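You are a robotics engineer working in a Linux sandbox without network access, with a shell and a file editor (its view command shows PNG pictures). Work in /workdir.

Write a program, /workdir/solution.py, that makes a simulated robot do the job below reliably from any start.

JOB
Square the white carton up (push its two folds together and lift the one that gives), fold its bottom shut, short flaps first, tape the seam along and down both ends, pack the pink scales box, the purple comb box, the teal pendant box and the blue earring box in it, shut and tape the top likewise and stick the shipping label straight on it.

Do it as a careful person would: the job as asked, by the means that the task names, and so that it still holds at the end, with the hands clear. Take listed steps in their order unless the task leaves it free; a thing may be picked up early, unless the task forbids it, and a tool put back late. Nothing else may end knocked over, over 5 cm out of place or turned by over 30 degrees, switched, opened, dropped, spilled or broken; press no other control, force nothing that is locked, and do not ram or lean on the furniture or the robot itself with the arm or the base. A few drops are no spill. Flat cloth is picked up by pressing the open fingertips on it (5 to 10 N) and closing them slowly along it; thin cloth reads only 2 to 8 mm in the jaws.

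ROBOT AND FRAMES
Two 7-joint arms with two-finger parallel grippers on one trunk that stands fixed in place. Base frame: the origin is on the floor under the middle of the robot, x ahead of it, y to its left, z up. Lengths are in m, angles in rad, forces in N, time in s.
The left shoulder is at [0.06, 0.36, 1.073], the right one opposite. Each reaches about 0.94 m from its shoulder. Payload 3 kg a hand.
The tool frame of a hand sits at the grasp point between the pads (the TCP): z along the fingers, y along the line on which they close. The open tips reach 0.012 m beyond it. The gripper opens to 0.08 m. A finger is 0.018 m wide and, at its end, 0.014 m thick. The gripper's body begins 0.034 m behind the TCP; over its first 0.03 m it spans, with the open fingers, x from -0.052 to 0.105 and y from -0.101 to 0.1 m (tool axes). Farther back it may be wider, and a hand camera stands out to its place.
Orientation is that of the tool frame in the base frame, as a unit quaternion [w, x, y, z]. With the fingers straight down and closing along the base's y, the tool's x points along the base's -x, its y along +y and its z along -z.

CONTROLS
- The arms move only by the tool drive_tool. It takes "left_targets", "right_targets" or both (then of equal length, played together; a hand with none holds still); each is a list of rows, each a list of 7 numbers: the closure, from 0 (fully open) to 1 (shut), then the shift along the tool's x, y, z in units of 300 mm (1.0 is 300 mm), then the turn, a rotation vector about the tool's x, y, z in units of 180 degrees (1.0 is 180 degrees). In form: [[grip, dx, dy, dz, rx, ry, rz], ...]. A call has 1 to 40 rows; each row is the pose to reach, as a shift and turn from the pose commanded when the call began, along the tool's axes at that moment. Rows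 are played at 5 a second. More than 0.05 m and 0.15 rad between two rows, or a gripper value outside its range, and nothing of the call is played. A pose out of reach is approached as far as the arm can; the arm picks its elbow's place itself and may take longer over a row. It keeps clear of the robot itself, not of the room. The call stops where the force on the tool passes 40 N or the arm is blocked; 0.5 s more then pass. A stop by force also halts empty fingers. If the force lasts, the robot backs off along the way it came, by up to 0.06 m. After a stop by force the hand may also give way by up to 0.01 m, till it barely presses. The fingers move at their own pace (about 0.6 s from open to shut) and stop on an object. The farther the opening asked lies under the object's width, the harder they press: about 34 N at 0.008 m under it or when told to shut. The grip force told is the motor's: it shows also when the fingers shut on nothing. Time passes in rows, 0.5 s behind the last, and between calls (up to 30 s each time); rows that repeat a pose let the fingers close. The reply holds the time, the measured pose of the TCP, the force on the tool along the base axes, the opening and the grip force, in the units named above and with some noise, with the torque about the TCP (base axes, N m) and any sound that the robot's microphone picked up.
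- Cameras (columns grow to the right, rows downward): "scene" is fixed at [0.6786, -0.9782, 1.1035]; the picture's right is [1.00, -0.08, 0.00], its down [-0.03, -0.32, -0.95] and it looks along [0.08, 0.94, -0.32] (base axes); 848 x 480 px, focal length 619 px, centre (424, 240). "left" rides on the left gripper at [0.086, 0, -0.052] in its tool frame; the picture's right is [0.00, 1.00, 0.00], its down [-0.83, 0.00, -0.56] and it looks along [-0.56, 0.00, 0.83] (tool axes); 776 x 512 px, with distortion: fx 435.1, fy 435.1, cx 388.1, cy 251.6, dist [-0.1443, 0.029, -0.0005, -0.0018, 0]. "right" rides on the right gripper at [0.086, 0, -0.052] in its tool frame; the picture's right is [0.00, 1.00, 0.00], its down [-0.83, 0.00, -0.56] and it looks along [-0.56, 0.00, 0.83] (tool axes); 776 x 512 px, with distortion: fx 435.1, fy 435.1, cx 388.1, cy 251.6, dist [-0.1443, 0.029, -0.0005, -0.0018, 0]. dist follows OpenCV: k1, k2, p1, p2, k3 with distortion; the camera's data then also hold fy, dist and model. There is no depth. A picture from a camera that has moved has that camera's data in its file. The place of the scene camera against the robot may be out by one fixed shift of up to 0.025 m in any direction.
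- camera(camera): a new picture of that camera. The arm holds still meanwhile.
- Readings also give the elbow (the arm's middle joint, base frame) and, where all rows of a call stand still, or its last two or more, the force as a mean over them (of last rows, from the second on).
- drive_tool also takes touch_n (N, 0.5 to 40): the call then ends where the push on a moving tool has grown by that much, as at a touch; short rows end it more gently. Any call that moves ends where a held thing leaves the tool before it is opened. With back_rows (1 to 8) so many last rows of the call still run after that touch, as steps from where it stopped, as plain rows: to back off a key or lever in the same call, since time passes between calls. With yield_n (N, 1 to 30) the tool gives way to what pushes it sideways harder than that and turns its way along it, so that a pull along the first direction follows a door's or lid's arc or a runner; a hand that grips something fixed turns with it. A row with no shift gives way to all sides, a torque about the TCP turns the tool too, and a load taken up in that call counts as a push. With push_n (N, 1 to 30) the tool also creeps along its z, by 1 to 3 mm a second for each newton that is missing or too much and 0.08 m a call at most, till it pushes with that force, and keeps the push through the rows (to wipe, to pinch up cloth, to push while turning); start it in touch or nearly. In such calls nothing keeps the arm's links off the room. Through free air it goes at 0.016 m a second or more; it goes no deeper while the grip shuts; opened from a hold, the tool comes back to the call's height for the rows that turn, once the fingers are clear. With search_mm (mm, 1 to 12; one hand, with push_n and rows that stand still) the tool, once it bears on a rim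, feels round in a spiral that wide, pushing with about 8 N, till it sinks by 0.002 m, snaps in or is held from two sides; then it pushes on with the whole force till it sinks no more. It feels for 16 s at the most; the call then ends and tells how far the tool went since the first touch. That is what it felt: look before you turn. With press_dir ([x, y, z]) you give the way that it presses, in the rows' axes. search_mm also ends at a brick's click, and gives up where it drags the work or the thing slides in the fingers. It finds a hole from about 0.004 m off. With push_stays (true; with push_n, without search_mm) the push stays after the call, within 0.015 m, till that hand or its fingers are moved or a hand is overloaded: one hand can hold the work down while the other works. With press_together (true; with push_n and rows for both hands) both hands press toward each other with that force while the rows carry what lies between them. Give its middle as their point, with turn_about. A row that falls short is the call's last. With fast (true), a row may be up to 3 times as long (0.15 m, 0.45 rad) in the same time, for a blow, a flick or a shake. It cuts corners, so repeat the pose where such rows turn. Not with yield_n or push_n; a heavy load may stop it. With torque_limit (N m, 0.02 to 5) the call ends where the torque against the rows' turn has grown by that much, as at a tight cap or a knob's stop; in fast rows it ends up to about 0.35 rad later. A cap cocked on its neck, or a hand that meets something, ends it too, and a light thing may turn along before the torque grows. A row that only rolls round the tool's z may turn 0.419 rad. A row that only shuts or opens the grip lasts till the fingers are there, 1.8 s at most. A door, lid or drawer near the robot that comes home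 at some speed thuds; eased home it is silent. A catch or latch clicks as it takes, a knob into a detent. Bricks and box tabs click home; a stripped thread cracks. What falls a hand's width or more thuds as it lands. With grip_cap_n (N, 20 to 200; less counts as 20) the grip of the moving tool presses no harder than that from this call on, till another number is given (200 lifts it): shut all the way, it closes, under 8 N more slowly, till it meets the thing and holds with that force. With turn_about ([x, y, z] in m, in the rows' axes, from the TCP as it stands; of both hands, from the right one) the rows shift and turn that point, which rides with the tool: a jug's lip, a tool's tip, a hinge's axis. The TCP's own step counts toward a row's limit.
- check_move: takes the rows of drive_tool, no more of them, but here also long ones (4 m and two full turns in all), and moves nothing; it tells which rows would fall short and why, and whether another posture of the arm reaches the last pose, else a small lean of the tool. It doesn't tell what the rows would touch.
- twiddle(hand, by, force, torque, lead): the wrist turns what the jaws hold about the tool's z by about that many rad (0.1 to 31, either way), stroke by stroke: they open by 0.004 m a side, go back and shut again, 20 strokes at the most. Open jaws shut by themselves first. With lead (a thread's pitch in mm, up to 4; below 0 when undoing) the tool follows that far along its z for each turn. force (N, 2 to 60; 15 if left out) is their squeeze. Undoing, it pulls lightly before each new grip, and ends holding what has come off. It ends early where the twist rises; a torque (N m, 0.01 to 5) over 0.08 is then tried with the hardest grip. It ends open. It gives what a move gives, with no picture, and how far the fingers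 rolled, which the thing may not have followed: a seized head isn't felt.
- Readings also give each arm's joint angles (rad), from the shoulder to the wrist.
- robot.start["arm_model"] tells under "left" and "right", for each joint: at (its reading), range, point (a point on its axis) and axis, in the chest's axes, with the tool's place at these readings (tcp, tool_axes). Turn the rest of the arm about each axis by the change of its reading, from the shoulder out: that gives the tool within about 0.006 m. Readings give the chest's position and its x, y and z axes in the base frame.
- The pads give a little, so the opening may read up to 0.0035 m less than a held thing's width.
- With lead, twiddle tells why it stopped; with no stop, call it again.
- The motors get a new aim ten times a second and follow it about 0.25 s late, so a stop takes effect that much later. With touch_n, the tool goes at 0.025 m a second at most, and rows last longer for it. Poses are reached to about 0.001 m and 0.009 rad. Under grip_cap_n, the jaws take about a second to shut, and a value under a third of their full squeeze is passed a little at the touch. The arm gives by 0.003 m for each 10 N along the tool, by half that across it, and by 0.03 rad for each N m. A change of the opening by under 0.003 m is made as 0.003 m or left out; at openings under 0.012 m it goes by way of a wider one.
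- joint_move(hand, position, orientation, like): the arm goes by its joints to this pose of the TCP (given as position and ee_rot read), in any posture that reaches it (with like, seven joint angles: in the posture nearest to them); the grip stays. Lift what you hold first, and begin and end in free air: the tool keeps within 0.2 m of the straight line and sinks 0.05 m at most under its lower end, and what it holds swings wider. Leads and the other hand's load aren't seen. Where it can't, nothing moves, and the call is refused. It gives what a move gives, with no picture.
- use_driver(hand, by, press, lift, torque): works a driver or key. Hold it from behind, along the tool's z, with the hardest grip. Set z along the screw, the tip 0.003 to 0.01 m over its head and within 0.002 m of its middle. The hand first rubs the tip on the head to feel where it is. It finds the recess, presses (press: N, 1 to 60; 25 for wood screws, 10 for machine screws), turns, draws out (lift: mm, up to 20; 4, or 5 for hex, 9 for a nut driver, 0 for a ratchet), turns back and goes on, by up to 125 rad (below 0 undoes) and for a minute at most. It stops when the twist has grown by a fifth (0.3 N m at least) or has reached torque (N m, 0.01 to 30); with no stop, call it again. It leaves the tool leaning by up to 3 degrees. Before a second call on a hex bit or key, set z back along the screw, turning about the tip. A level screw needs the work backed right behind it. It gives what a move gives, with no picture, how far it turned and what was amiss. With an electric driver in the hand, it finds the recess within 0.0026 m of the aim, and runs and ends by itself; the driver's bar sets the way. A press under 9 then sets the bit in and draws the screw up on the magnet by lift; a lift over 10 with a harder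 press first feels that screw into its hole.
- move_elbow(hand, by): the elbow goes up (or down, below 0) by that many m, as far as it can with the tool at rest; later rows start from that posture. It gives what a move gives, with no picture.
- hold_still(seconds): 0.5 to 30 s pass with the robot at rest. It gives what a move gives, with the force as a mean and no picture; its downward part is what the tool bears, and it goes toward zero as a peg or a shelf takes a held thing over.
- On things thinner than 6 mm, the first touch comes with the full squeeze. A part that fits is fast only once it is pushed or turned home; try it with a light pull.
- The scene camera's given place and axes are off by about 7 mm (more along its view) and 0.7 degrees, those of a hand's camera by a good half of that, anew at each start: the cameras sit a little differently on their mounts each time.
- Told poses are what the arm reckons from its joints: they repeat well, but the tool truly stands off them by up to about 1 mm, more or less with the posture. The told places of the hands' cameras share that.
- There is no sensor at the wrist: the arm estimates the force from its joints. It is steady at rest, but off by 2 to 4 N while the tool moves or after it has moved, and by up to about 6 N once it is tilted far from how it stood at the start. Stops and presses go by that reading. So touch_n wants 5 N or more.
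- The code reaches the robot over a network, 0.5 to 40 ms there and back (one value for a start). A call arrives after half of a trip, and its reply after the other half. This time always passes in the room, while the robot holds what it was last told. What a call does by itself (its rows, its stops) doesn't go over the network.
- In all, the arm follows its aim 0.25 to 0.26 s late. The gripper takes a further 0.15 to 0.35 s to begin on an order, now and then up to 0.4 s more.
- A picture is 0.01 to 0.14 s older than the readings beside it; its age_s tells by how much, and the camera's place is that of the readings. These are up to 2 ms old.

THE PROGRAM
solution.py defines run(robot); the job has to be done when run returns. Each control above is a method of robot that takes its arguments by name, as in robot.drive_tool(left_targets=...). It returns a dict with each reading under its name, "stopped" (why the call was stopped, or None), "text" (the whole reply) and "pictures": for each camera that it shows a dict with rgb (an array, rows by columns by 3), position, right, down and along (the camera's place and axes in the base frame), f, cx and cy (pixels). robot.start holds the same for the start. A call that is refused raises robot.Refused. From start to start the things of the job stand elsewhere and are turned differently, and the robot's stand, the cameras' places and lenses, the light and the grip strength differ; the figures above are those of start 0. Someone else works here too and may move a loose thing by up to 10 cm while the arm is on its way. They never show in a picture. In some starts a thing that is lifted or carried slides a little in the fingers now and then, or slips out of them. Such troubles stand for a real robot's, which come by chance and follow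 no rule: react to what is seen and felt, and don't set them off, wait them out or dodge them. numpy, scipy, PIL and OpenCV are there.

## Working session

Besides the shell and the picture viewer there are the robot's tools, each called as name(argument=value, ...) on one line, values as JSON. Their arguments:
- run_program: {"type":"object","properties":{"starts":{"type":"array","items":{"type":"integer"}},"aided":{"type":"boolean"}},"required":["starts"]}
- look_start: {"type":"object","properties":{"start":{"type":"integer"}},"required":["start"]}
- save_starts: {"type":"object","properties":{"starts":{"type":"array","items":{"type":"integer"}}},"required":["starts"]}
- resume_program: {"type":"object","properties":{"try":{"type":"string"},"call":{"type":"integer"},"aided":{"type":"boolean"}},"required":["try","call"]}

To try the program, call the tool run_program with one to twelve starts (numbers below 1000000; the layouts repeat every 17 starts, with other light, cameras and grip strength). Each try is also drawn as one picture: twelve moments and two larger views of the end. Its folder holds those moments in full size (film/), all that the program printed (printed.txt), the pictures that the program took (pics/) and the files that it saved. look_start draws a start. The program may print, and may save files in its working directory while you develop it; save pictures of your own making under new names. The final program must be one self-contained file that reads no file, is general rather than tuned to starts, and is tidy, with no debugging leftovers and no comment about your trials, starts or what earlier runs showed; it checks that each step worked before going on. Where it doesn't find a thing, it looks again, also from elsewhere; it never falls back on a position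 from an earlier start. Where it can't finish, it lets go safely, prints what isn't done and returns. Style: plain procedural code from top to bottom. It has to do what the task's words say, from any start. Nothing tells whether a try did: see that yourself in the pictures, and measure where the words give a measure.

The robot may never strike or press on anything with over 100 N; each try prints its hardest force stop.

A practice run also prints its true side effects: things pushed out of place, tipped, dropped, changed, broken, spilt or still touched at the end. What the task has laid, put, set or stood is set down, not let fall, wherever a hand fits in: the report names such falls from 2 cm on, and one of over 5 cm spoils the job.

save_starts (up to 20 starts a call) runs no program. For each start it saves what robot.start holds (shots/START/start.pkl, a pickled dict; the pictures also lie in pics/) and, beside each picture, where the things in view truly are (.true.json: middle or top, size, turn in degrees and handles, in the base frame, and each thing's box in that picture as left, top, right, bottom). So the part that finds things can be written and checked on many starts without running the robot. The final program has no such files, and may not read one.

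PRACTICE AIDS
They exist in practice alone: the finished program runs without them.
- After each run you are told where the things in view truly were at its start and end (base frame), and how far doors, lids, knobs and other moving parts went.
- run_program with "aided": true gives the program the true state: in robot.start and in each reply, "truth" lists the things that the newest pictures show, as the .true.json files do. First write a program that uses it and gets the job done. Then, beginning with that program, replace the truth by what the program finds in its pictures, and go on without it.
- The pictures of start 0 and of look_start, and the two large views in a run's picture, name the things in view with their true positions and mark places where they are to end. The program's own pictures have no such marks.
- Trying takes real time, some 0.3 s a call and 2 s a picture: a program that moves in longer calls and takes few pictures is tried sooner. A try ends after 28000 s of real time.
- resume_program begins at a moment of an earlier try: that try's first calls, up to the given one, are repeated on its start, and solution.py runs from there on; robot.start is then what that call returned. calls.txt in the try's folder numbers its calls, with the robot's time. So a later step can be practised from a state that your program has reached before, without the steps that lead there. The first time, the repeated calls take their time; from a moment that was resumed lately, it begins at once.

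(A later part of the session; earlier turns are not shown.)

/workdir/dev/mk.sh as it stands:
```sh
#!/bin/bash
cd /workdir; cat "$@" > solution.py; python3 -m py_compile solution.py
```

```bash
cd /workdir && cat src/d_things.py src/e_boxes.py
```

```text
# ---------------------------------------------------------------- the things on the table

TABLE = 0.74  # height of the table top
BOXES = {"pink": (0.1, 0.055, 0.032), "purple": (0.11, 0.05, 0.024), "teal": (0.07, 0.05, 0.028),
         "blue": (0.055, 0.05, 0.03)}

# The carton's lowest and highest corner at each stage, from the middle of its walls.
SHAPES = {"flat": ([-0.136, -0.207, -0.007], [0.136, 0.207, 0.003]),
          "lying": ([-0.136, -0.0888, -0.1235], [0.136, 0.0888, 0.1235]),
          "standing": ([-0.1235, -0.0888, -0.136], [0.1235, 0.0888, 0.136]),
          "bottom up": ([-0.1235, -0.0888, -0.136], [0.1235, 0.0888, 0.0535]),
          "on end": ([-0.136, -0.0888, -0.1235], [0.0535, 0.0888, 0.1235]),
          "open": ([-0.1235, -0.0888, -0.052], [0.1235, 0.0888, 0.136]),
          "shut": ([-0.1235, -0.0888, -0.052], [0.1235, 0.0888, 0.0535])}

# What each thing looks like, and the room it takes as blocks (lowest and highest corner), in its own frame.
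models = {name: [block(name, size)] for name, size in BOXES.items()}
models["gun"] = [drum("teal", 0.0345, 0.0092, 0.0365, 0.0259, 0.026),
                 block("teal", (0.121, 0.019, 0.032), (-0.092, -0.017, 0), 0.006)]
models["label"] = [block("paper", (0.114, 0.076, 0.0002), spacing=0.004),
                   block("black", (0.118, 0.12, 0.075), (0.03, 0, -0.0375), 0.016)]
solids = {name: [(-np.array(size) / 2, np.array(size) / 2)] for name, size in BOXES.items()}
solids["gun"] = [([-0.153, -0.028, -0.029], [-0.03, -0.005, 0.017]), ([-0.035, -0.045, -0.029], [0.09, 0.03, 0.029]),
                 ([-0.002, 0.03, -0.029], [0.074, 0.063, 0.029]), ([0.09, -0.063, -0.029], [0.154, 0.03, 0.029])]
solids["label"] = [([-0.03, -0.06, -0.075], [0.09, 0.06, 0.002]), ([-0.057, -0.04, -0.004], [-0.03, 0.04, 0.002])]

things = {}  # the poses of the things that are on the table
cameras = {}


def look(hand):
    ask("camera", camera=hand)
    return make_view(latest["pictures"][hand], width(hand), cameras[hand])


def see(name, views, radius=0.13):
    """Looks for a thing around its last place. Notes its pose and returns True if it is there."""
    last = things[name]
    spread, step = {"gun": (180, 0.008), "label": (60, 0.008), "carton": (45, 0.012)}.get(name, (90, 0.008))
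    found, fit = search(views, models[name], last[:3, 3], radius, yaw_of(last) + np.arange(-spread, spread, 9), step)
    if fit > 0.45:
        things[name] = found
    return fit > 0.45


def locate(name, hand, height=0.98):
    """Finds a thing from above its last place, else from places along the table."""
    x, y = things[name][:2, 3]
    spots = [(min(x - 0.02 - 0.8 * (height - 0.98), 0.74), y, height, 0.13)] + [(0.56, y + dy, 1.1, 0.45) for dy in (0, 0.18, -0.18)]
    for x, y, z, radius in spots:
        spot = pose([x, y, z], axes())
        if reachable(hand, spot):
            travel(height, **{hand: spot})
            view = look(hand)
            if see(name, [view], radius):
                return view
    raise Trouble(f"the {name} {'box ' * (name in BOXES)}is not to be seen")


def shape_carton(stage, T):
    """Notes the carton's stage and place. Flaps are narrower than their walls; those on top are left out."""
    low, high = np.array(SHAPES[stage])
    colour, points, first, second = block("white", high - low, (low + high) / 2)
    along, up, top = {"flat": (1, 0, 1), "lying": (2, 0, 0.11), "on end": (2, 0, 0.11)}.get(stage, (0, 2, 0.048))
    points[abs(points[:, up]) > 0.054, along] *= 1 - 0.004 / high[along]
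    if stage == "flat":  # it gapes a little toward its right fold
        points[:, 2] -= 0.02 * points[:, 1] * (points[:, 2] > -0.006)
    keep = points[:, 2] < top
    models["carton"] = [(colour, points[keep], first[keep], second[keep])]
    solids["carton"] = [(low, high)]
    things["carton"] = at_height(T, TABLE - low[2])


def locate_carton():
    """Both hands stand off at the erect carton's sides and look at it."""
    for distance, height, radius in ((0.28, 0.93, 0.12), (0.36, 1.02, 0.25)):
        x, y = things["carton"][:2, 3]
        tuck_elbow()
        travel(0, **{hand: pose([x, y + side * distance, height], axes(side * 90, 85)) for hand, side in SIDE.items()})
        views = [look(hand) for hand in HANDS]
        rough, _ = search(views, models["carton"], things["carton"][:3, 3], radius, np.arange(-45, 45, 9), 0.012)
        (left, left_fit), (right, right_fit) = (refine([view], models["carton"], rough, 0.01) for view in views)
        if min(left_fit, right_fit) > 0.4 and close(left, right, 0.035, 8):
            things["carton"] = between(left, right, 0.5)
            return things["carton"]
    raise Trouble("the carton does not have the shape it should")


def survey():
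    """Calibrates the hand cameras and finds everything on the table."""
    pictures = {hand: [latest["pictures"][hand]] for hand in HANDS}
    for x, left, right in ((0.55, 0.3, -0.5), (0.62, 0.12, -0.26)):
        move(pose([x, left, 1.08], axes()), pose([x, right, 1.08], axes()), rest=1)
        for hand in HANDS:
            ask("camera", camera=hand)
            pictures[hand].append(latest["pictures"][hand])
    views = {}
    for hand in HANDS:
        cameras[hand] = calibrate(pictures[hand], width(hand))
        views[hand] = [make_view(picture, width(hand), cameras[hand]) for picture in pictures[hand][1:]]
    shape_carton("flat", placed(0.7, -0.2, 0))
    things["gun"] = placed(0.75, -0.5, TABLE + 0.029)
    things["label"] = placed(0.8, 0.15, TABLE + 0.075)
    things.update({name: placed(0.72, 0.2, TABLE + size[2] / 2) for name, size in BOXES.items()})
    for name in things:
        hand = "right" if name in ("carton", "gun") else "left"
        if not see(name, views[hand], 0.3):
            locate(name, hand, 1.05)


# ---------------------------------------------------------------- keeping clear

def cloud(blocks, spacing=0.012):
    """Points that fill blocks."""
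    return np.concatenate([np.stack(np.meshgrid(*[np.linspace(a, b, int((b - a) / spacing) + 2) for a, b in zip(*corners)]),
                                    axis=-1).reshape(-1, 3) for corners in blocks])


BODY = np.concatenate([cloud([([-0.025, -0.102, -0.11], [0.025, 0.102, -0.036]),
                              ([-0.052, -0.02, -0.098], [-0.025, 0.02, -0.058]),
                              ([0.025, -0.015, -0.072], [0.108, 0.015, -0.034])]),
                       cloud([([-0.045, -0.045, -0.22], [0.045, 0.045, -0.11])], 0.025)])
FINGER = cloud([([-0.009, 0, -0.015], [0.009, 0.014, 0.012]), ([-0.01, 0, -0.036], [0.01, 0.026, -0.018])])


def hand_points(T, opening):
    finger = FINGER + opening / 2 * Y
    return apply(T, np.concatenate([BODY, finger, finger * [1, -1, 1]]))


def obstacles(*names):
    return [(things[name], low, high) for name in names for low, high in solids[name]]


def others(name):
    """All that stands on the table but one thing, and the board at the table's far side."""
    return obstacles(*(other for other in things if other != name)) + [(np.eye(4), [0.96, -0.45, 0], [2, 0.1, 2])]


def gap(points, blocks):
    """The least distance of points from blocks; below 0 where they reach into one."""
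    least = np.inf
    for T, low, high in blocks:
        local = (points - T[:3, 3]) @ T[:3, :3]
        outside = np.maximum(low - local, local - high)
        least = min(least, (norm(np.maximum(outside, 0), axis=1) + np.minimum(outside.max(1), 0)).min())
    return least


# ---------------------------------------------------------------- the boxes

WORK = placed(0.645, -0.138, 0)  # where the erect carton stands: both hands reach all round it
CARRY = 0.98  # a height at which a held box passes over the open flaps

# The hand fits into the carton only across its middle, 0.028 m to one side, so the boxes are stacked there. For each:
# that side, where its middle goes across the carton, how high its bottom is, and how far above that it is held.
STACK = {"pink": (1, 0, 0.004, 0.023), "purple": (1, 0, 0.036, 0.016),
         "teal": (-1, -0.036, 0.06, 0.016), "blue": (1, 0.036, 0.06, 0.016)}


def box_grasp(name, B, blocks, room=0.006):
    """The grasp with the most room for the left hand on a box at B, or None. The wrist keeps off the open flaps."""
    side, across, _, hold = STACK[name]
    best = None
    for yaw in yaw_of(B) + np.arange(-360, 361, 180):
        T = tips([*B[:2, 3], TABLE + hold], axes(yaw), (0.028 - side * across, 0, 0))
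        if -170 < yaw < 70 and T[1, 3] > WORK[1, 3] + 0.23 and reachable("left", T) and reachable("left", at_height(T, CARRY)):
            free = min(gap(hand_points(T, BOXES[name][1] + 0.016), blocks), 0.02 - abs(yaw - 60 * side) * 1e-5)
            if free > room:
                best, room = T, free
    return best


def drag_path(name, keep_out, to_grasp):
    """Tool poses that slide a box under two fingertips out of keep_out and, if asked, to where it can be grasped."""
    B, blocks, outline = things[name], others(name), cloud(solids[name])
    x, y, z = B[:3, 3]
    length, _, height = BOXES[name]

    def is_free(T):
        points = hand_points(T, 0.02)
        return (-170 < np.degrees(to_numbers(T)[5]) < 70 and reachable("left", T)
                and min(gap(points, blocks), points[:, 2].min() - TABLE) > 0.008)

    spots = [(tilt, tips(apply(B, [end * (length / 2 - 0.022), 0, height / 2]), axes(yaw, lean) @ rot(X, tilt),
                         (-0.009 * np.sign(lean), 0.024 * np.sign(tilt), 0.012)))
             for lean, tilt in ((0, 0), (-15, 0), (20, 0), (-30, 0), (0, -15), (0, 15), (-25, -15), (-25, 15))
             for end in (0, -1, 1) for yaw in (0, -30, 30, -60, 60, -90, -120)]
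    spots = [(tilt, T) for tilt, T in spots if is_free(T) and is_free(raised(T, 0.05))]
    shifts = np.arange(-0.2, 0.201, 0.02)
    changes = sorted(((dx, dy, turn) for dx in shifts for dy in shifts for turn in range(-60, 61, 30)),
                     key=lambda change: np.hypot(*change[:2]) + abs(change[2]) / 1500)
    room = min(0.005, gap(apply(B, outline), blocks) - 0.001)
    for dx, dy, turn in changes:
        goal = placed(x + dx, y + dy, z, yaw_of(B) + turn)
        if x + dx < min(x, 0.62) or y + dy > max(y, 0.32) or gap(apply(goal, outline), blocks + keep_out) < 0.012:
            continue
        slides = [between(B, goal, share) for share in np.linspace(0, 1, 9)]
        if all(gap(apply(T, outline), blocks) > room for T in slides) and (
                not to_grasp or box_grasp(name, goal, blocks + keep_out, 0.012) is not None):
            for tilt, spot in spots:  # a tilted hand bears with one finger, which cannot turn the box
                path = [T @ inv(B) @ spot for T in slides]
                if not (tilt and turn) and all(map(is_free, path[::-1])):
                    return path
    return None


def next_drag(name, keep_out, to_grasp):
    """The box to slide, and its path: the given box if it can go, else the nearest one that can make way for it."""
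    for wanted in sorted({True, to_grasp}, reverse=True):
        path = drag_path(name, keep_out, wanted)
        if path:
            return name, path
    around = [(pose(things[name][:3, 3]), [-0.11, -0.2, -1], [0.11, 0.16, 0.005])]
    for other in sorted(set(BOXES) & set(things) - {name}, key=lambda other: norm((things[other] - things[name])[:2, 3])):
        path = gap(apply(things[other], cloud(solids[other])), around) < 0 and drag_path(other, keep_out + around, False)
        if path:
            return other, path
    raise Trouble(f"there is no room to take the {name} box")


def hover(name, hand, T, height):
    """Goes to T and looks again. True if the thing is still about where it was."""
    before = things[name]
    travel(height, **{hand: T})
    if see(name, [look(hand)]):
        return close(before, things[name], 0.008, 8)
    move(**{hand: at_height(T, height)})
    locate(name, hand, height)
    return False


def drag_box(name, path):
    before = things[name]
    grip(left=0.02)
    if not hover(name, "left", raised(path[0], 0.04), CARRY):
        return
    path = [pose(things[name][:3, 3] - before[:3, 3]) @ T for T in path]
    move(left=raised(path[0], 0.01), step=0.01, touch_n=6)
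    if move(left=raised(path[0], -0.006), step=0.002, touch_n=5):
        height = aims["left"][2, 3] - 0.0025
        move(left=[at_height(T, height) for T in path], step=0.008, turn=0.06, rest=1)
        things[name] = path[-1] @ inv(path[0]) @ things[name]
    move(left=raised(aims["left"], 0.05))
    locate(name, "left")


def clear_boxes(keep_out):
    """Slides the boxes out of the given blocks."""
    for _ in range(12):
        gaps = {name: gap(apply(things[name], cloud(solids[name])), keep_out) for name in BOXES}
        name = min(gaps, key=gaps.get)
        if gaps[name] > 0:
            return
        drag_box(*next_drag(name, keep_out, False))
    raise Trouble("the boxes are in the carton's way")


def pick_box(name):
    view = locate(name, "left")
    for other in set(BOXES) & set(things) - {name}:
        see(other, [view])
    for _ in range(10):
        grasp = box_grasp(name, things[name], others(name))
        if grasp is None:
            drag_box(*next_drag(name, [], True))
            continue
        before = things[name]
        grip(left=BOXES[name][1] + 0.016)
        if not hover(name, "left", raised(grasp, 0.045), CARRY):
            continue
        grasp = things[name] @ inv(before) @ grasp
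        move(left=raised(grasp, 0.035))
        if not move(left=grasp, step=0.004, rest=1, touch_n=6):
            grip(left=0, grip_cap_n=20)
            if abs(width("left") - BOXES[name][1]) < 0.007:
                return
            grip(left=0.07)
        locate(name, "left")
    raise Trouble(f"the {name} box could not be grasped")


def stow_box(name):
    """Carries the held box into the carton and sets it on the stack. Down on the floor, a tilt keeps the wrist clear."""
    side, _, bottom, hold = STACK[name]
    tilt = 7 if bottom < 0.01 else 0
    K, R = at_height(things["carton"], TABLE), rot(Y, tilt) @ axes(side * 90)
    travel(CARRY, left=at_height(K @ pose(0.028 * Y, R), CARRY))
    for _ in range(4):
        place = K @ pose([-0.001 * tilt, side * 0.028, bottom + hold + 0.0004 * tilt], R)
        move(left=at_height(place, CARRY - 0.02), rest=1)
        if not move(left=raised(place, 0.012), step=0.005, touch_n=9) or aims["left"][2, 3] < TABLE + 0.11:
            break
        # The camera is the first part to come down on a flap's edge; the hand's back meets the other flap later.
        K = K @ pose(0.005 * (-side if aims["left"][2, 3] > TABLE + 0.148 else side) * Y)
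    else:
        raise Trouble("the hand does not fit into the carton")
    if aims["left"][2, 3] < place[2, 3] + 0.014:
        move(left=at_height(place, TABLE + 0.028), step=0.002, touch_n=5)
    grip(left=BOXES[name][1] + 0.012)
    move(left=at_height(place, CARRY - 0.02), step=0.02)


def in_carton(name):
    """Looks into the open carton from above for a box's colour."""
    K = things["carton"]
    travel(CARRY - 0.02, left=at_height(K, CARRY) @ pose([0, 0, 0], axes(90 * STACK[name][0])))
    spots = apply(K, cloud([([-0.11, -0.075, 0], [0.11, 0.075, 0])], 0.005))
    return np.nansum(sample(look("left"), name, spots) > 0.5) > 30


def pack_boxes():
    true_up("open")
    park("right")
    for name in BOXES:
        for _ in range(6):
            try:
                pick_box(name)
                stow_box(name)
            except Slipped:
                grip(left=BOXES[name][1] + 0.012)
            things[name] = placed(*aims["left"][:2, 3], TABLE + BOXES[name][2] / 2)
            if in_carton(name):
                break
        else:
            raise Trouble(f"the {name} box could not be packed")
        del things[name]
```

```bash
cd /workdir && cat src/f_carton.py
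```

```text
# ---------------------------------------------------------------- squaring and turning the carton

def at_folds(F, left, right, leans=(8, 8), depths=(0.008, 0.008)):
    """Both hands' poses with the fingers' inner edges, so far from their tips, at points (y, z) over the table."""
    return [at_height(F, TABLE) @ tips([0, *point], axes(side * 90, lean), (0.009, 0, 0.012 - depth))
            for side, point, lean, depth in zip((1, -1), (left, right), leans, depths)]


def squeeze():
    return (force("left")[1] - force("right")[1]) / 2


def locate_flat():
    y = things["carton"][1, 3]
    travel(1, **{hand: pose([0.6, y + side * 0.19, 1], axes()) for hand, side in SIDE.items()})
    if not see("carton", [look(hand) for hand in HANDS]):
        park("left")
        locate("carton", "right", 1.08)


def lay_out():
    """Slides the flat carton, and any box in its way, so that there is room at both folds and at the work place."""
    fixed, outline = obstacles("gun", "label"), cloud(solids["carton"], 0.02)

    def worth(F):
        hands = np.concatenate([hand_points(T, 0.05) for T in at_folds(F, (0.216, 0.01), (-0.216, 0.01))])
        points = np.concatenate([hands, apply(F, outline)])
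        crowding = sum(max(F[1, 3] + 0.3 - things[name][1, 3], 0) for name in BOXES)
        return min(gap(points, fixed), 0.015) - 0.02 * crowding - 0.01 * abs(F[1, 3] - WORK[1, 3]) - 0.0005 * abs(yaw_of(F))

    for _ in range(4):
        F = things["carton"]
        goal = max((placed(WORK[0, 3], y, F[2, 3], yaw) for y in np.arange(-0.33, -0.1, 0.005) for yaw in (0, -5, 5)), key=worth)
        clear_boxes([(goal, [-0.145, -0.21, -1], [0.145, 0.212, 0.01]), (goal, [-0.05, 0, -1], [0.05, 0.245, 0.01]),
                     (WORK, [-0.14, -0.1, 0], [0.24, 0.105, 0.93])])
        if close(F, goal, 0.008, 3):
            return
        grip(0.004, 0.004)
        pair = [tips(apply(F, [-0.02, side * 0.155, 0.011]), rot(Y, -12) @ axes(side * 58)) for side in (1, -1)]
        travel(0.92, left=raised(pair[0], 0.07), right=raised(pair[1], 0.07))
        for hand, T in zip(HANDS, pair):
            move(**{hand: raised(T, 0.008)}, step=0.006, touch_n=8)
            move(**{hand: raised(aims[hand], -0.02)}, step=0.002, touch_n=5)
        pair = [raised(aims[hand], -0.003) for hand in HANDS]
        move_both([pair] + [[between(F, goal, share) @ inv(F) @ T for T in pair] for share in np.linspace(0.1, 1, 10)],
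                  step=0.006, turn=0.04, rest=1)
        things["carton"] = goal
        locate_flat()
    raise Trouble("the flat carton could not be laid out")


# While the carton opens, its bottom corner stays on the table and both folds rise. Each line gives:
# the slope of the long and of the short wall, the hands' leans, how far along its wall each hand is,
# how deep below the fingertips each bears, how far the corner has slid, and the slack at each hand.
OPENING = np.array([[0, 0, 8, 8, 0.24, 0.17, 0.008, 0.008, 0, 0],
                    [0, 10, 8, 8, 0.24, 0.17, 0.008, 0.008, 0, 0],
                    [0, 30, 15, 8, 0.24, 0.17, 0.008, 0.008, 0, 0.002],
                    [15, 40, 25, 8, 0.24, 0.17, 0.008, 0.008, 0.015, 0.003],
                    [26, 54, 38, 15, 0.24, 0.17, 0.008, 0.008, 0.05, 0.002],
                    [34, 66, 52, 25, 0.24, 0.17, 0.008, 0.008, 0.09, 0.003],
                    [45, 72, 65, 40, 0.235, 0.17, 0.004, 0.004, 0.13, 0.004],
                    [57, 75, 75, 58, 0.225, 0.165, 0, 0, 0.13, 0.004],
                    [68, 45, 78, 58, 0.225, 0.165, 0, 0, 0.13, 0.004],
                    [70, 20, 78, 52, 0.225, 0.165, 0, 0, 0.13, 0.004]])


def heading(degrees):
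    return np.array([np.cos(np.radians(degrees)), np.sin(np.radians(degrees))])


def open_tube(F, half):
    """From fingers that press both folds, half apart from F: opens the carton past square and leaves it lying."""
    def pair(long, short, left_lean, right_lean, left, right, left_depth, right_depth, slid, slack):
        corner = np.array([half - 0.24 + slid, 0.009])
        return at_folds(F, corner + left * heading(long) + [slack, 0],
                        corner + (right + 2 * half - 0.41) * heading(180 - short) - [slack, 0],
                        (left_lean, right_lean), (left_depth, right_depth))

    def follow(lines):
        move_both([pair(*line) for a, b in zip(lines, lines[1:]) for line in np.linspace(a, b, 13)[1:]], rest=2)

    def upright(slope, slack):
        left = np.array([half - 0.106, 0.009]) + 0.225 * heading(slope)
        return at_folds(F, left, left + (0.1775 + slack) * heading(slope + 90), (85, 85), (0, 0))

    follow(OPENING[:8])
    inward = 0.012 * unit(aims["right"][:3, 3] - aims["left"][:3, 3])
    move(pose(inward) @ aims["left"], pose(-inward) @ aims["right"], step=0.0015, touch_n=6)
    ask("hold_still", seconds=4)
    follow(OPENING[7:])
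    move(right=pose(-0.03 * Y) @ aims["right"], step=0.005)
    move(right=upright(90, 0.03)[1])
    move(left=[upright(slope, 0)[0] for slope in np.linspace(70, 90, 11)], rest=2)
    move(right=upright(90, -0.001)[1], step=0.005, rest=2)
    move(*(pose(0.03 * side * Y) @ aims[hand] for hand, side in SIDE.items()), step=0.005, rest=2)
    shape_carton("lying", F @ pose([0, half - 0.1945, 0]))


def press_folds():
    """Brings the fingers against both folds of the flat carton. Returns its pose and the folds' distance from its middle."""
    for _ in range(4):
        lay_out()
        F = things["carton"]
        grip(0.05, 0.05)
        travel(0.95, **dict(zip(HANDS, at_folds(F, (0.215, 0.07), (-0.215, 0.07)))))
        see("carton", [look(hand) for hand in HANDS])
        if close(F, things["carton"], 0.012, 4):
            if not (move(*at_folds(F, (0.215, 0.025), (-0.215, 0.025)), step=0.015, touch_n=8)
                    or move(*at_folds(F, (0.215, 0.01), (-0.215, 0.01)), step=0.004, rest=2, touch_n=8)):
                for half in np.arange(0.209, 0.194, -0.002):
                    move(*at_folds(F, (half, 0.01), (-half, 0.01)), rest=2)
                    if squeeze() > 7:
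                        return F, half
        locate_flat()
    raise Trouble("the fingers do not meet the carton's folds")


def square_up():
    F, half = press_folds()
    open_tube(F, half)
    locate_carton()
    carry_carton("standing", WORK, 90, (0.05, 0), 90, 0.07)


def carry_carton(stage, goal, pitch, hold, lean, opening):
    """Presses the long walls between both hands and moves the carton to goal, just over the table, pitching it forward.

    stage is what it then is; hold (x, z) and lean say where and how the fingers then bear on it.
    """
    K, corners = things["carton"], cloud([SHAPES[stage]], 1)

    def pair(share, half, lift):
        T = between(K, goal, share) @ pose([0, 0, 0], rot(Y, pitch * (share - 1)))
        T = raised(T, TABLE + lift - apply(T, corners)[:, 2].min())
        return [T @ tips([hold[0], side * half, hold[1]], axes(side * 90, lean), (0.009 * (lean < 90), 0, 0.012))
                for side in (1, -1)]

    grip(opening, opening)
    move_both([pair(0, 0.15, 0.05), pair(0, 0.125, 0)])
    move(*pair(0, 0.096, 0), step=0.008, rest=2)
    for half in np.arange(0.087, 0.08, -0.001):
        move(*pair(0, half, 0.003), step=0.002, rest=2)
        if squeeze() > 8:
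            break
    else:
        raise Trouble("the fingers do not meet the carton's walls")
    move_both([pair(share, half, 0.005) for share in np.linspace(0, 1, 25)], step=0.012, rest=2)
    move(*pair(1, half, 0.002), step=0.003, rest=1)
    move(*pair(1, 0.11, 0.002), step=0.005, rest=1)
    move(*pair(1, 0.15, 0.05))
    shape_carton(stage, goal)


def true_up(stage):
    """Finds the carton and, where need be, moves it back to the work place. Returns its pose."""
    for _ in range(4):
        K = locate_carton()
        if close(at_height(K, 0), WORK, 0.008, 2.5):
            return K
        carry_carton(stage, WORK, 0, (0, 0.044), 77, 0.07)
    raise Trouble("the carton does not stay in its place")


def turn_over():
    shape_carton("bottom up", things["carton"])
    locate_carton()
    carry_carton("on end", pose(0.055 * X) @ WORK, 90, (0.02, 0.015), 90, 0.03)
    locate_carton()
    carry_carton("open", WORK, 90, (0.022, 0.044), 77, 0.07)


# ---------------------------------------------------------------- folding

def fold_short_flaps(C):
    """Bends both end flaps far in, each with one finger of an open hand, so that they stay flat. C: between the creases."""
    def pair(inward, z, lean, pitch):
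        return [C @ tips([end * (0.1218 - inward), 0, z], rot(Y, -pitch * (end > 0)) @ axes(-90 * end, lean), (0, -0.054, 0.012))
                for end in (-1, 1)]

    grip(0.08, 0.08)
    move(C @ pose([-0.18, 0.15, 0.15], axes(90, 30)), C @ pose([0.12, -0.16, 0.15], axes(-90, 30)))
    move(*pair(-0.015, 0.115, 20, 25))
    move(*pair(-0.015, 0.072, 20, 22), step=0.01)
    move_both([pair(0.005, 0.072, 20, 20), pair(0.02, 0.069, 20, 18), pair(0.032, 0.062, 20, 16), pair(0.042, 0.045, 20, 14),
               pair(0.042, 0.02, 18, 10)], step=0.005, rest=1)
    blocked = move_both([pair(0.04, 0, 16, 5), pair(0.038, -0.036, 15, 0), pair(0.027, -0.037, 15, 0)],
                        step=0.003, rest=3, touch_n=25)
    move_both([pair(0.038, -0.025, 15, 0), pair(0.04, 0.02, 16, 5), pair(0.042, 0.1, 20, 12)], step=0.008)
    move(C @ pose([-0.15, 0.14, 0.13], axes(90, 40)), C @ pose([0.1, -0.14, 0.13], axes(-90, 40)))
    return not blocked


def fold_long_flaps(C):
    """Bends both long flaps down flat and lets them spring back half way. False if they jam."""
    def pair(angle, off):
        radius, lean = 0.065 - angle * 0.0001, 65 - 0.1 * max(angle - 45, 0)
        y, z = [0.0868, 0.001] + radius * heading(90 + angle) + (0.0108 + off) * heading(angle)
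        return [C @ tips([-0.025 * side, side * y, z], axes(side * 90, lean), (0, 0, 0.005)) for side in (1, -1)]

    grip(0.05, 0.05)
    move_both([pair(0, 0.03), pair(0, 0.008)], rest=1)
    reached = 0
    for angle in (45, 90):
        if move_both([pair(a, 0) for a in np.linspace(reached, angle, 12)], rest=3, touch_n=20):
            break
        reached = angle
    move_both([pair(a, 0.003) for a in np.linspace(reached, 0, 12)])
    return reached == 90


def fold_flaps(stage):
    for _ in range(3):
        C = raised(true_up(stage), 0.0505)
        if fold_short_flaps(C) and fold_long_flaps(C):
            return
    raise Trouble("the flaps do not fold down")
```

```bash
cd /workdir && cat src/g_tape.py src/h_run.py; cat src/mk.sh; ls dev src
```

```text
# ---------------------------------------------------------------- taping

GRIP = pose([-0.047, -0.0165, 0], axes(0, -7))  # the right tool in the gun's frame; the camera backs the handle
ROLLER = pose([0.1425, -0.0515, 0])
END = 0.1235  # from the carton's middle to an end wall


def see_handle():
    """The line of the gripped handle as a frame in the tool's, judged by how wide it looks, and where the gun's plate ends."""
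    view = look("right")
    patches = cv2.connectedComponents(np.uint8(view["teal"] > 0.5))[1]
    widths = (patches == patches[250, 388]).sum(1)
    plate = (view["yellow"][330:, 430:560] < cameras["right"]["yellow"] - 0.7).sum(1) > 5
    tail, front, edge = (CAMERA[:3, :3] @ [0, (v - view["cy"]) / view["fy"], 1] for v in (160, 330, 330 + np.argmax([*plate, True])))
    tail, front = tail * view["f"] * 0.02 / widths[150:170].mean(), front * view["f"] * 0.02 / widths[320:340].mean()
    along = unit(front - tail)
    up = np.cross(along, Y)
    line = pose(CAMERA[:3, 3] + front - (CAMERA[:3, 3] + front) @ along * along, np.column_stack([along, Y, up]))
    return line, (CAMERA[:3, 3] + edge * (front @ up - 0.04) / (edge @ up)) @ along


def take_gun():
    """Grasps the tape gun by its handle."""
    grip(right=0.05, grip_cap_n=200)
    locate("gun", "right")
    for _ in range(5):
        if hover("gun", "right", raised(things["gun"] @ pose(0.035 * X) @ GRIP, 0.12), 0.9):
            before = things["gun"]
            if not hover("gun", "right", raised(before @ GRIP, 0.055), 0.82):
                continue
            things["gun"] = before
            if not move(right=before @ GRIP, step=0.005, rest=2, touch_n=8):
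                grip(right=0)
                if abs(width("right") - 0.022) < 0.004:
                    return
                grip(right=0.05)
            locate("gun", "right")
    raise Trouble("the tape gun could not be grasped")


def put_gun_back(home):
    G = home @ GRIP
    move(right=[at_height(aims["right"], TABLE + 0.055), raised(G, 0.026)], step=0.02, turn=0.08, rest=2)
    move(right=raised(G, -0.004), step=0.002, touch_n=5)
    grip(right=0.05)
    things["gun"] = home
    move(right=raised(G, 0.2))


def tipped_up(pitch):
    """The right tool's pose beside the carton with the gun nose down, just over the table, where a slip does no harm."""
    G = pose([0.74, -0.48 + pitch / 2000, 0], rot(Z, -80 - pitch / 9) @ rot(Y, pitch))
    return raised(G, TABLE + 0.022 - apply(G, cloud(solids["gun"], 1))[:, 2].min()) @ GRIP


def rolling(S, x, z, slant, y=0.0):
    """The gun's pose with its roller at a point of S, slanting back from upright."""
    return S @ pose([x, y, z], np.column_stack([-Z, X, -Y]) @ rot(Z, slant)) @ inv(ROLLER)


def on_both_flaps(S, z):
    return S @ tips([-0.07, 0, z], axes(0, -25), (0.009, 0, 0.012))


def hold_flaps(S):
    grip(left=0.064)
    travel(S[2, 3] + 0.13, left=on_both_flaps(S, 0.09))
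    move(left=on_both_flaps(S, 0.004), step=0.006)
    move(left=on_both_flaps(S, -0.003), step=0.002, rest=2)


def bring_gun(S):
    """Takes the grasped gun behind the carton. Returns the tool's pose in the gun's frame, and whether the gun has slid."""
    grasped, plate_before = see_handle()
    move(right=raised(aims["right"], 0.025), step=0.01)
    move(right=[tipped_up(pitch) for pitch in range(0, 91, 10)], step=0.02, turn=0.09)
    move(right=[rolling(S, END + 0.022, TABLE + 0.05 - S[2, 3], 4, y) @ GRIP for y in (-0.16, 0)], step=0.03, rest=2)
    line, plate = see_handle()
    return GRIP @ grasped @ inv(line), plate > min(plate_before, 0.018) + 0.011 or norm((line - grasped)[:3, 3]) > 0.014


def withdraw_gun():
    """Takes the gun off the carton, out to its side and down flat."""
    T = aims["right"] @ pose(0.025 * X)
    move(right=[T, pose(-0.145 * Y) @ T, tipped_up(90)], turn=0.11)
    move(right=[tipped_up(pitch) for pitch in range(80, -1, -10)], step=0.02, turn=0.09)


def lay_tape(S, hold):
    """Rolls tape up the far end, along the seam and down the near end, and cuts it. S: the middle of the shut flaps."""
    def on_left_flap(y, z):
        return S @ tips([0, y, z], axes(-90, -35), (0.009, 0, 0.012))

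    def roll(*points, step=0.004):
        """Takes the roller through points (x, z, slant). Returns what was heard on the way."""
        sounds.clear()
        move(right=[rolling(S, *point) @ hold for point in points], step=step, rest=2)
        if abs(force("right")[0]) > 14:
            raise Trouble("the gun catches on the carton")
        return set(sounds)

    def bear(x, z, slant, toward, free):
        """Advances the roller (toward: x, z) till it presses. free is the force in free air. Returns where it is then."""
        for advance in np.arange(0, 0.015, 0.002):
            spot = np.array([x, z]) + advance * np.array(toward)
            roll((*spot, slant), step=0.002)
            if (free - force("right"))[::2] @ toward > 4.5:
                return spot
        raise Trouble("the gun's roller does not meet the carton")

    roll((END + 0.022, -0.05, 4), step=0.02)
    settle("right")
    free = force("right")
    x, _ = bear(END + 0.008, -0.05, 4, (-1, 0), free)
    if "rip" not in roll((x, -0.003, 4)):
        raise Trouble("the tape does not take on the far end")
    roll(*[(*([x - 0.011, -0.002] + 0.011 * heading(a)), 4 + a / 8) for a in (20, 40, 60, 75, 90)])
    _, z = bear(END - 0.012, 0.009, 15, (0, -1), free)
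    roll((0.07, z, 15))

    move(left=[on_both_flaps(S, 0.02), pose([0, 0.16, 0.03]) @ on_both_flaps(S, 0.02)], step=0.02)
    grip(left=0.08)
    move(left=[on_left_flap(0.12, 0.06), on_left_flap(0.062, 0.01)])
    move(left=on_left_flap(0.062, -0.008), step=0.002, rest=2)
    for x, slant in ((0, 35), (-0.06, 42), (0.003 - END, 48)):
        roll((x, z, slant), step=0.006)
        if x > -0.1:
            _, z = bear(x, z, slant, (0, -1), free)

    roll(*[(x - END, z, 54) for x, z in ((-0.003, 0.007), (-0.008, 0.003), (-0.012, -0.003), (-0.014, -0.008))], step=0.002)
    x, _ = bear(-0.006 - END, -0.008, 56, (1, 0), force("right"))
    roll((x, -0.06, 56))
    for slant in (45, 40, 35, 30):
        if "snap" in roll((x - 0.003, -0.06, slant), step=0.008):
            break


def seam_taped(S):
    """Looks whether tape runs all along the seam and down the near end."""
    travel(S[2, 3] + 0.17, left=S @ pose([-0.12, 0, 0.17], axes()))
    view = look("left")
    park("left")
    seam = [[x, y, 0] for x in np.linspace(-0.115, 0.115, 24) for y in (-0.008, 0.008)]
    end = [[-END, y, z] for z in np.linspace(-0.04, -0.01, 4) for y in (-0.008, 0.008)]
    return all(np.nanmean(sample(view, "brown", apply(S, spots))) > 0.8 for spots in (seam, end))


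def recover_gun(home):
    """Finds the gun after it has slipped from the fingers, and lays it where it belongs."""
    for _ in range(4):
        things["gun"] = placed(*(aims["right"] @ inv(GRIP))[:2, 3], TABLE + 0.029)
        grip(right=0.05)
        park("left", "right")
        locate("gun", "right", 1.08)
        take_gun()
        try:
            return put_gun_back(home)
        except Slipped:
            continue
    raise Trouble("the tape gun keeps slipping")


def tape_seam(stage):
    shape_carton(stage, things["carton"])
    S, home = raised(true_up(stage), 0.0535), None
    for attempt in range(7):
        hold_flaps(S)
        take_gun()
        home = things["gun"] if home is None else home
        try:
            hold, slid = bring_gun(S)
            try:
                if not slid or attempt > 1:
                    lay_tape(S, hold)
            except Slipped:
                raise
            except Trouble as trouble:
                print(f"Taping once more, because {trouble}.")
            withdraw_gun()
            put_gun_back(home)
        except Slipped:
            recover_gun(home)
        park("left")
        S = raised(true_up(stage), 0.0535)
        if seam_taped(S):
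            return
    raise Trouble("the seam could not be taped")


# ---------------------------------------------------------------- the label

def pinching(L, ahead, z, pitch):
    """The left tool's pose with the jaws one above the other, pointing along L's x and pitch degrees down."""
    return L @ tips([ahead, 0, z], rot(Y, pitch - 90) @ axes(-90))


def peel_label():
    """Pinches the end of the label that overhangs the feeder and lifts the label off."""
    for _ in range(5):
        grip(left=0.04, grip_cap_n=200)
        locate("label", "left")
        if not hover("label", "left", things["label"] @ pose([-0.05, 0, 0.09], axes(0, -25)), 0.93):
            continue
        E = things["label"] @ pose(-0.057 * X)
        travel(0.93, left=pinching(E, -0.04, 0.12, 45))
        move(left=pinching(E, -0.015, 0.03, 45), rest=1)
        move(left=pinching(E, 0.016, 0, 45), step=0.004, rest=2, touch_n=8)
        grip(left=0.02)
        move(left=pinching(E, 0.021, 0.017, 45), step=0.004, rest=2)
        grip(left=0)
        move(left=[pinching(E, ahead, z, 45) for ahead, z in ((0.025, 0.035), (0.033, 0.06), (0.033, 0.14))], step=0.008, rest=2)
        if np.nanmean(sample(look("left"), "paper", apply(E, cloud([([0.04, -0.03, 0], [0.07, 0.03, 0])])))) < 0.4:
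            return
    raise Trouble("the label does not come off the feeder")


def label_stuck(L):
    """Looks from above for the label's print at L."""
    travel(1.0, left=L @ pose([-0.03, 0, 0.12], axes()))
    light = sample(look("left"), "light", apply(L, cloud([([-0.055, -0.03, 0], [0.055, 0.03, 0])], 0.001)))
    return np.mean(light < np.nanmedian(light) - 0.3) > 0.03


def stick_label():
    shape_carton("shut", things["carton"])
    L = locate_carton() @ pose([0, 0.0445, 0.0535])

    def thumb(x, y, z):
        return L @ tips([x, y, z], axes(-90, 55), (-0.009, 0, 0.012))

    peel_label()
    move(left=pinching(L, 0.012, 0.11, 55), step=0.02, rest=3)
    settle("left")
    move(left=[pinching(L, ahead, z, 55) for ahead, z in ((0.012, 0.087), (0.005, 0.075), (-0.006, 0.06), (-0.018, 0.045),
                                                         (-0.027, 0.03), (-0.031, 0.02))], step=0.005, rest=2)
    grip(right=0.05)
    move(right=thumb(0.07, -0.15, 0.1))
    move(right=thumb(0.07, -0.005, 0.02), step=0.02, rest=2)
    move(right=thumb(0.07, -0.005, -0.005), step=0.003, rest=2)
    grip(left=0.012)
    move(left=[pinching(L, ahead, z, 55) for ahead, z in ((-0.04, 0.018), (-0.06, 0.018), (-0.07, 0.02), (-0.09, 0.06))], step=0.003)
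    move(left=pose([0, 0.25, 0.08]) @ aims["left"])
    move(right=thumb(0.07, -0.005, 0.02), step=0.01)
    grip(right=0.024)
    for x in (0.019, -0.019):
        move(right=thumb(x, -0.005, 0.02), step=0.01)
        move(right=thumb(x, -0.005, -0.005), step=0.003, rest=3)
        move(right=thumb(x, -0.005, 0.02), step=0.01)
    move(right=thumb(0, -0.25, 0.12))
    park("right")
    stuck = label_stuck(L)
    park("left")
    if not stuck:
        raise Trouble("the label is not on the carton")


# ---------------------------------------------------------------- the job

STEPS = [("find the things", survey),
         ("square the carton up", square_up),
         ("fold the bottom shut", lambda: fold_flaps("standing")),
         ("tape the bottom", lambda: tape_seam("bottom up")),
         ("turn the carton over", turn_over),
         ("pack the boxes", pack_boxes),
         ("fold the top shut", lambda: fold_flaps("open")),
         ("tape the top", lambda: tape_seam("shut")),
         ("stick the label on", stick_label)]


def let_go():
    """Sets down what a hand still holds, and lifts both hands clear."""
    for hand in HANDS:
        try:
            if jaws[hand] == 0 and width(hand) > 0.01:
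                move(**{hand: at_height(aims[hand], TABLE + 0.02)}, step=0.005, touch_n=6)
                grip(**{hand: width(hand) + 0.015})
            move(**{hand: aims[hand] @ pose(-0.04 * Z)}, step=0.01)
            park(hand)
        except Trouble as trouble:
            print(f"The {hand} hand is not clear, because {trouble}.")


def run(robot):
    latest.update(robot.start, robot=robot)
    for hand in HANDS:
        aims[hand], jaws[hand] = tool(hand), 0.08
    for number, (_, step) in enumerate(STEPS):
        try:
            step()
        except Trouble as trouble:
            let_go()
            print(f"Stopped because {trouble}. Not done: {', '.join(name for name, _ in STEPS[number:])}.")
            return
    print("The carton is packed, taped and labelled.")
#!/bin/bash
# mk.sh: final build. mk.sh dev [LAST] [extra.py]: with hooks
cd /workdir; cat src/[a-h]_*.py > solution.py
if [ "$1" = dev ]; then cat dev/hooks.py >> solution.py; echo "LAST, SCENE = ${2:-99}, True" >> solution.py; [ -n "$3" ] && cat $3 >> solution.py; fi
python3 -c "import solution" && wc -l solution.py
dev:
a.jpg
a.png
b.jpg
cal.pkl
chk2d.py
col.py
dbg.py
exp_label.py
fake.py
guns.pkl
hooks.py
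k1.py
kin.py
last.sh
lay.py
layouts.py
lib0.py
m.jpg
m1.jpg
m_left0.jpg
m_left1.jpg
m_right0.jpg
m_right1.jpg
m_scene0.jpg
m_scene1.jpg
mk.sh
mont.py
mounts.pkl
p.py
p_flip.py
p_look.py
p_look2.py
p_sq.py
plan.py
q.py
q2.py
s1.py
s2.py
s3.py
s4.py
s5.py
s6.py
s7.py
s8.py
show.sh
sub.py
t.py
t1.py
tools.py
top.py
tr.sh
vt.py
x.py

src:
a_geo.py
b_move.py
c_vis.py
d_things.py
e_boxes.py
f_carton.py
g_tape.py
h_run.py
mk.sh
```

```bash
cd /workdir && cat dev/hooks.py && cat dev/tr.sh dev/show.sh && cat dev/fake.py && ls -d runs/* 2>/dev/null | tail -12; ls
```

```text
# ======================= development hooks =======================
import sys, json, pickle, glob, time, traceback
LOG = open("log.txt", "w"); CK = open("ck.pkl", "wb"); D = {"n": 0, "calls": 0, "T": {}, "last": {}}
NAMES = {"pink": "pink scales box", "purple": "purple comb box", "teal": "teal pendant box", "blue": "blue earring box", "gun": "teal tape gun", "label": "shipping label"}
def log(*a): print(*a, file=LOG, flush=True)
def where():
    f = sys._getframe(2); out = []
    while f and f.f_code.co_name != "run":
        if f.f_code.co_name not in ("ask", "drive", "move", "move_both", "<listcomp>", "<lambda>", "<dictcomp>", "<genexpr>", "_ask", "_see", "_look", "_wrapped"): out.append(f)
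        f = f.f_back
    return "/".join(g.f_code.co_name for g in out[:2][::-1]) + ":%d" % (out[0].f_lineno if out else 0)
def carton_text(T):
    c = T.get("white carton")
    return "" if not c else "C%s y%s t%s %s" % (c["centre"], c["yaw"], c["tilt"], " ".join("%s=%d" % ("".join(w[0].upper() if w == "back" else w[0] for w in k.split()[2:4]), round(t["now"])) for k, t in sorted(T.items()) if "now" in t and abs(t["now"]) > 1.5 and k.split()[2:4] not in (["back", "wall"], ["right", "wall"])))
def truth_changes():
    T = D["T"] = {t["name"]: t for t in latest.get("truth") or []}; out = []
    now = {"carton": carton_text(T), **{k: "%s%s y%s t%s" % (k, T[n]["centre"], T[n]["yaw"], T[n]["tilt"]) for k, n in NAMES.items() if n in T}}
    for k, s in now.items():
        if s and D["last"].get(k) != s: out.append(s); D["last"][k] = s
    return "; ".join(out).replace(", ", " ").replace(" 0.", " .").replace("[0.", "[.").replace("-0.", "-.")
_ask0, _see0, _look0 = ask, see, look
def _ask(control, **a):
    D["calls"] += 1
    try: _ask0(control, **a)
    except Trouble as e: log("REFUSED", where(), e); raise
    ch = truth_changes()
    if control != "camera":
        hs = [h for h in HANDS if h + "_targets" in a] or HANDS
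        extra = [l[:140] for l in latest["text"].split("\n") if not l.startswith(("left_", "right_", "chest", "t:", "truth", "left joints", "right joints")) and l.strip()]
        extra = ["TOUCH" if "as much as was asked" in l else l for l in extra]
        log("%d t%.0f %s" % (D["calls"], latest["t"], where()), *["%s%s F%s w%.0f e%.0f,%.0f" % (h[0], np.round(np.array(latest[h + "_position"]) * 1000).astype(int).tolist(), np.round(force(h)).astype(int).tolist(), width(h) * 1000, latest[h + "_elbow"][1] * 100, latest[h + "_elbow"][2] * 100) for h in hs], *extra)
    if ch: log("     =", ch)
def _see(name, views, radius=0.13):
    t0 = time.process_time(); ok = _see0(name, views, radius); T = things[name]; t = D["T"].get(NAMES.get(name)); err = ""
    if t: err = "err %s %.0f" % (np.round((T[:3, 3] - t["centre"]) * 1000).astype(int), (yaw_of(T) - t["yaw"] + 45) % 90 - 45)
    log("   see", name, ok, "%.2f" % D.get("fit", 0), T[:2, 3].round(4), "%.1f" % yaw_of(T), err, "%.1fs" % (time.process_time() - t0))
    return ok
_search0 = search
def search(*a):
    r = _search0(*a); D["fit"] = r[1]; return r
def snap(cam, tag=""):
    ask("camera", camera=cam); keep(cam, tag)
def keep(cam, tag):
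    D["n"] += 1; p = latest["pictures"][cam]; nm = "v%03d_%s_%s" % (D["n"], cam, tag)
    cv2.imwrite(nm + ".png", p["rgb"][..., ::-1])
    json.dump({**{k: np.asarray(v).tolist() for k, v in p.items() if k != "rgb"}, "truth": latest.get("truth"), "hands": {h: tool(h).tolist() for h in HANDS}, "opening": width(cam) if cam in HANDS else 0, "things": {k: v.tolist() for k, v in things.items()}, "camera": {k: np.asarray(v).tolist() for k, v in cameras.get(cam, {}).items()}}, open(nm + ".json", "w"))
    log("   pic", nm)
def _look(hand):
    v = _look0(hand); keep(hand, where().split("/")[-1].split(":")[0]); return v
_lc0 = locate_carton
def locate_carton():
    K = _lc0(); T = D["T"]; log("   carton seen", K[:2, 3].round(4), "%.1f" % yaw_of(K)); return K
_sh0 = see_handle
def see_handle():
    r = _sh0(); g = D["T"].get("teal tape gun"); log("   handle", (r[0][:3, 3] * 1000).round(), r[0][2, 0].round(3), "plate %.0f" % (r[1] * 1000), g and (apply(inv(tool("right")), g["centre"]) * 1000).round()); return r
ask, see, look = _ask, _see, _look
STATE = ("aims", "jaws", "things", "cameras", "models", "solids")
def run(robot):
    latest.update(robot.start, robot=robot); first = 0; t0 = time.time()
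    for hand in HANDS: aims[hand], jaws[hand] = tool(hand), 0.08
    if latest["t"] > 0:
        best = None
        for f in sorted(glob.glob("/workdir/runs/*/ck.pkl")):
            with open(f, "rb") as fh:
                while True:
                    try: e = pickle.load(fh)
                    except Exception: break
                    if abs(e["t"] - latest["t"]) < 20 and np.abs(np.array(e["at"]) - [latest[h + "_position"] for h in HANDS]).max() < 0.002 and (best is None or abs(e["t"] - latest["t"]) <= abs(best["t"] - latest["t"])): best = e
        first = best["step"]; D["calls"] = best["calls"]
        for k in STATE:
            if k in best: globals()[k].update(best[k])
    for number, (name, step) in list(enumerate(STEPS))[first:LAST]:
        pickle.dump({"step": number, "t": latest["t"], "calls": D["calls"], "at": [latest[h + "_position"] for h in HANDS], **{k: globals()[k] for k in STATE}}, CK); CK.flush()
        log("#### STEP %d %s at call %d t%.0f real %.0f" % (number, name, D["calls"], latest["t"], time.time() - t0))
        try:
            if number and SCENE: snap("scene", "step%d" % number)
            step()
        except Trouble as trouble:
            log("TROUBLE", trouble, [(f.name, f.lineno) for f in traceback.extract_tb(trouble.__traceback__)][1:]); log([latest[h + "_joint angles"] for h in HANDS], [latest[h + "_elbow"] for h in HANDS]); print("TROUBLE", name, trouble)
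            snap("scene", "trouble"); snap("left", "trouble"); snap("right", "trouble"); return
    snap("scene", "end"); log("DONE real %.0f" % (time.time() - t0))
#!/bin/bash
# tr.sh RUN [n]: lines before TROUBLE of each start of a run
cd /workdir; for d in runs/$1_*; do echo "== $d"; grep -v "pic v\|^     =" $d/log.txt | grep -B${2:-3} -E "^TROUBLE|^DONE" | cut -c1-${W:-260}; grep -a -A30 Traceback $d/printed.txt | tail -5; done
#!/bin/bash
# show.sh cols scale glob : log of last run + montage
cd /workdir; d=$(dev/last.sh); echo $d; cut -c1-${W:-200} $d/log.txt | tail -n ${N:-60}; grep -a -A12 Traceback $d/printed.txt | tail -8
[ -n "$3" ] && python3 dev/mont.py $1 $2 $(for g in ${@:3}; do ls $d/$g*.png; done); true
# kinematic dry run of the whole program: python3 fake.py [layouts]
from plan import *
import importlib, kin
exec(open('/workdir/src/h_run.py').read(), vt.__dict__)
src=open('/workdir/src/e_boxes.py').read(); exec(src[src.index('def drag_box'):src.index('def clear_boxes')], vt.__dict__)
src=open('/workdir/src/b_move.py').read(); exec(src[src.index('def grip'):src.index('def settle')], vt.__dict__)
Q={}; BAD={}; HIT={}; cnt=[0]
def site():
    f=sys._getframe(2); out=[]
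    while f and len(out)<2:
        if f.f_code.co_name not in ('drive','move','move_both','travel','grip','<lambda>','<module>','settle'): out.append('%s:%d'%(f.f_code.co_name,f.f_lineno))
        f=f.f_back
    return '/'.join(out[::-1])
def fdrive(paths,**o):
    s=site(); n=max(map(len,paths.values()))
    for k in list(range(0,n,3))+[n-1]:
        W={}
        for h,p in paths.items():
            T=p[min(k,len(p)-1)]; Q[h],e=kin.ik(h,T,Q[h],20,0.15); lo,hi=kin.M[h]['rng'].T
            m=np.minimum(Q[h]-lo,hi-Q[h]); r=norm(apply(T,[0,0,-.21])-[.06,.36*SIDE[h],1.073])
            P=hand_points(T,jaws[h] if jaws[h] else .05); P=np.r_[P,apply(T,cloud([([-.06,-.06,-.27],[.06,.06,-.16])],.04))]
            for nm in things:
                if nm=='carton' and not any(w in s for w in ('take_gun','hover','locate:','peel','park','put_gun','pick_box','drag_box')): continue
                if nm=='gun' and h=='right' and any(w in s for w in ('gun','tape','roll')): continue
                if nm=='label' and 'label' in s and h=='left' and 'hover' not in s: continue
                if nm in BOXES and any(w in s for w in ('_box','in_carton')): continue
                g=gap(P,obstacles(nm))
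                if g<.006 and g<HIT.get((s,h,nm),[9])[0]: p=min(P,key=lambda p:gap(p[None],obstacles(nm))); HIT[s,h,nm]=(g,apply(inv(T),p).round(3),p.round(3))
            if P[:,2].min()<TABLE-.004: HIT[s,h,'table']=(P[:,2].min()-TABLE,)
            if e>.002 or r>.797 or m.min()<.06:
                b=BAD.setdefault((s,h),[0,0,9,0,None]); b[0]=max(b[0],e); b[1]=max(b[1],r); b[4]=T[:3,3].round(2)
                if m.min()<b[2]: b[2:4]=m.min(),m.argmin()+1
        d=norm(kin.fk('left',Q['left'])[1][5]-kin.fk('right',Q['right'])[1][5])
        if d<.25: b=BAD.setdefault((s,'both'),[0,9,9,0,None]); b[1]=min(b[1],d)
    for h,p in paths.items(): aims[h]=p[-1]
    sounds.extend(['rip','snap'])
    return o.get('touch_n')==5
def fforce(h):
    cnt[0]+=1; f=sys._getframe(1)
    if f.f_code.co_name=='squeeze': return Y*SIDE[h]*9
    if f.f_code.co_name=='bear': return -5*np.insert(np.array(f.f_locals['toward'],float),1,0)+f.f_locals['free']
    return np.zeros(3)
vt.drive=fdrive; vt.force=fforce; vt.ask=lambda *a,**k:None; vt.look=lambda h:None; vt.see=lambda *a,**k:True; vt.tool=lambda h:aims[h]
vt.search=lambda v,m,p,*a:(things["carton"],1); vt.refine=lambda v,m,T,*a:(T,1); vt.see_handle=lambda:(np.eye(4),0); vt.label_stuck=lambda L:True; latest["left_elbow"]=[0,0,0]
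vt.width=lambda h:.052 if h=='left' else .022; vt.sample=lambda v,l,p:np.ones(len(p))*(l!="paper")
if __name__=='__main__':
  for s in (map(int,sys.argv[1:]) if sys.argv[1:] else range(17)):
    setup(s); BAD.clear(); HIT.clear()
    for h,y in (('left',.12),('right',-.26)):
        aims[h]=pose([.62,y,1.08],axes()); jaws[h]=.08; Q[h]=kin.follow(h,[aims[h]],verbose=False)[0][0]
    try:
        for n,st in vt.STEPS[1:]: st()
    except Trouble as e: print('TROUBLE',e)
    print('layout',s)
    for k,b in BAD.items(): print('   ',*k,'err %.3f r %.3f margin %.2f j%d'%tuple(b[:4]),b[4])
    for k,g in HIT.items(): print('    HIT',*k,'%.3f'%g[0],*g[1:])
runs/056_start8
runs/057_start8
runs/058_start16
runs/058_start3
runs/058_start5
runs/058_start9
runs/059_start0
runs/059_start11
runs/059_start13
runs/059_start3
runs/059_start6
runs/059_start8
__pycache__
ck.pkl
dev
log.txt
pics
runs
shots
solution.py
src
start0
```

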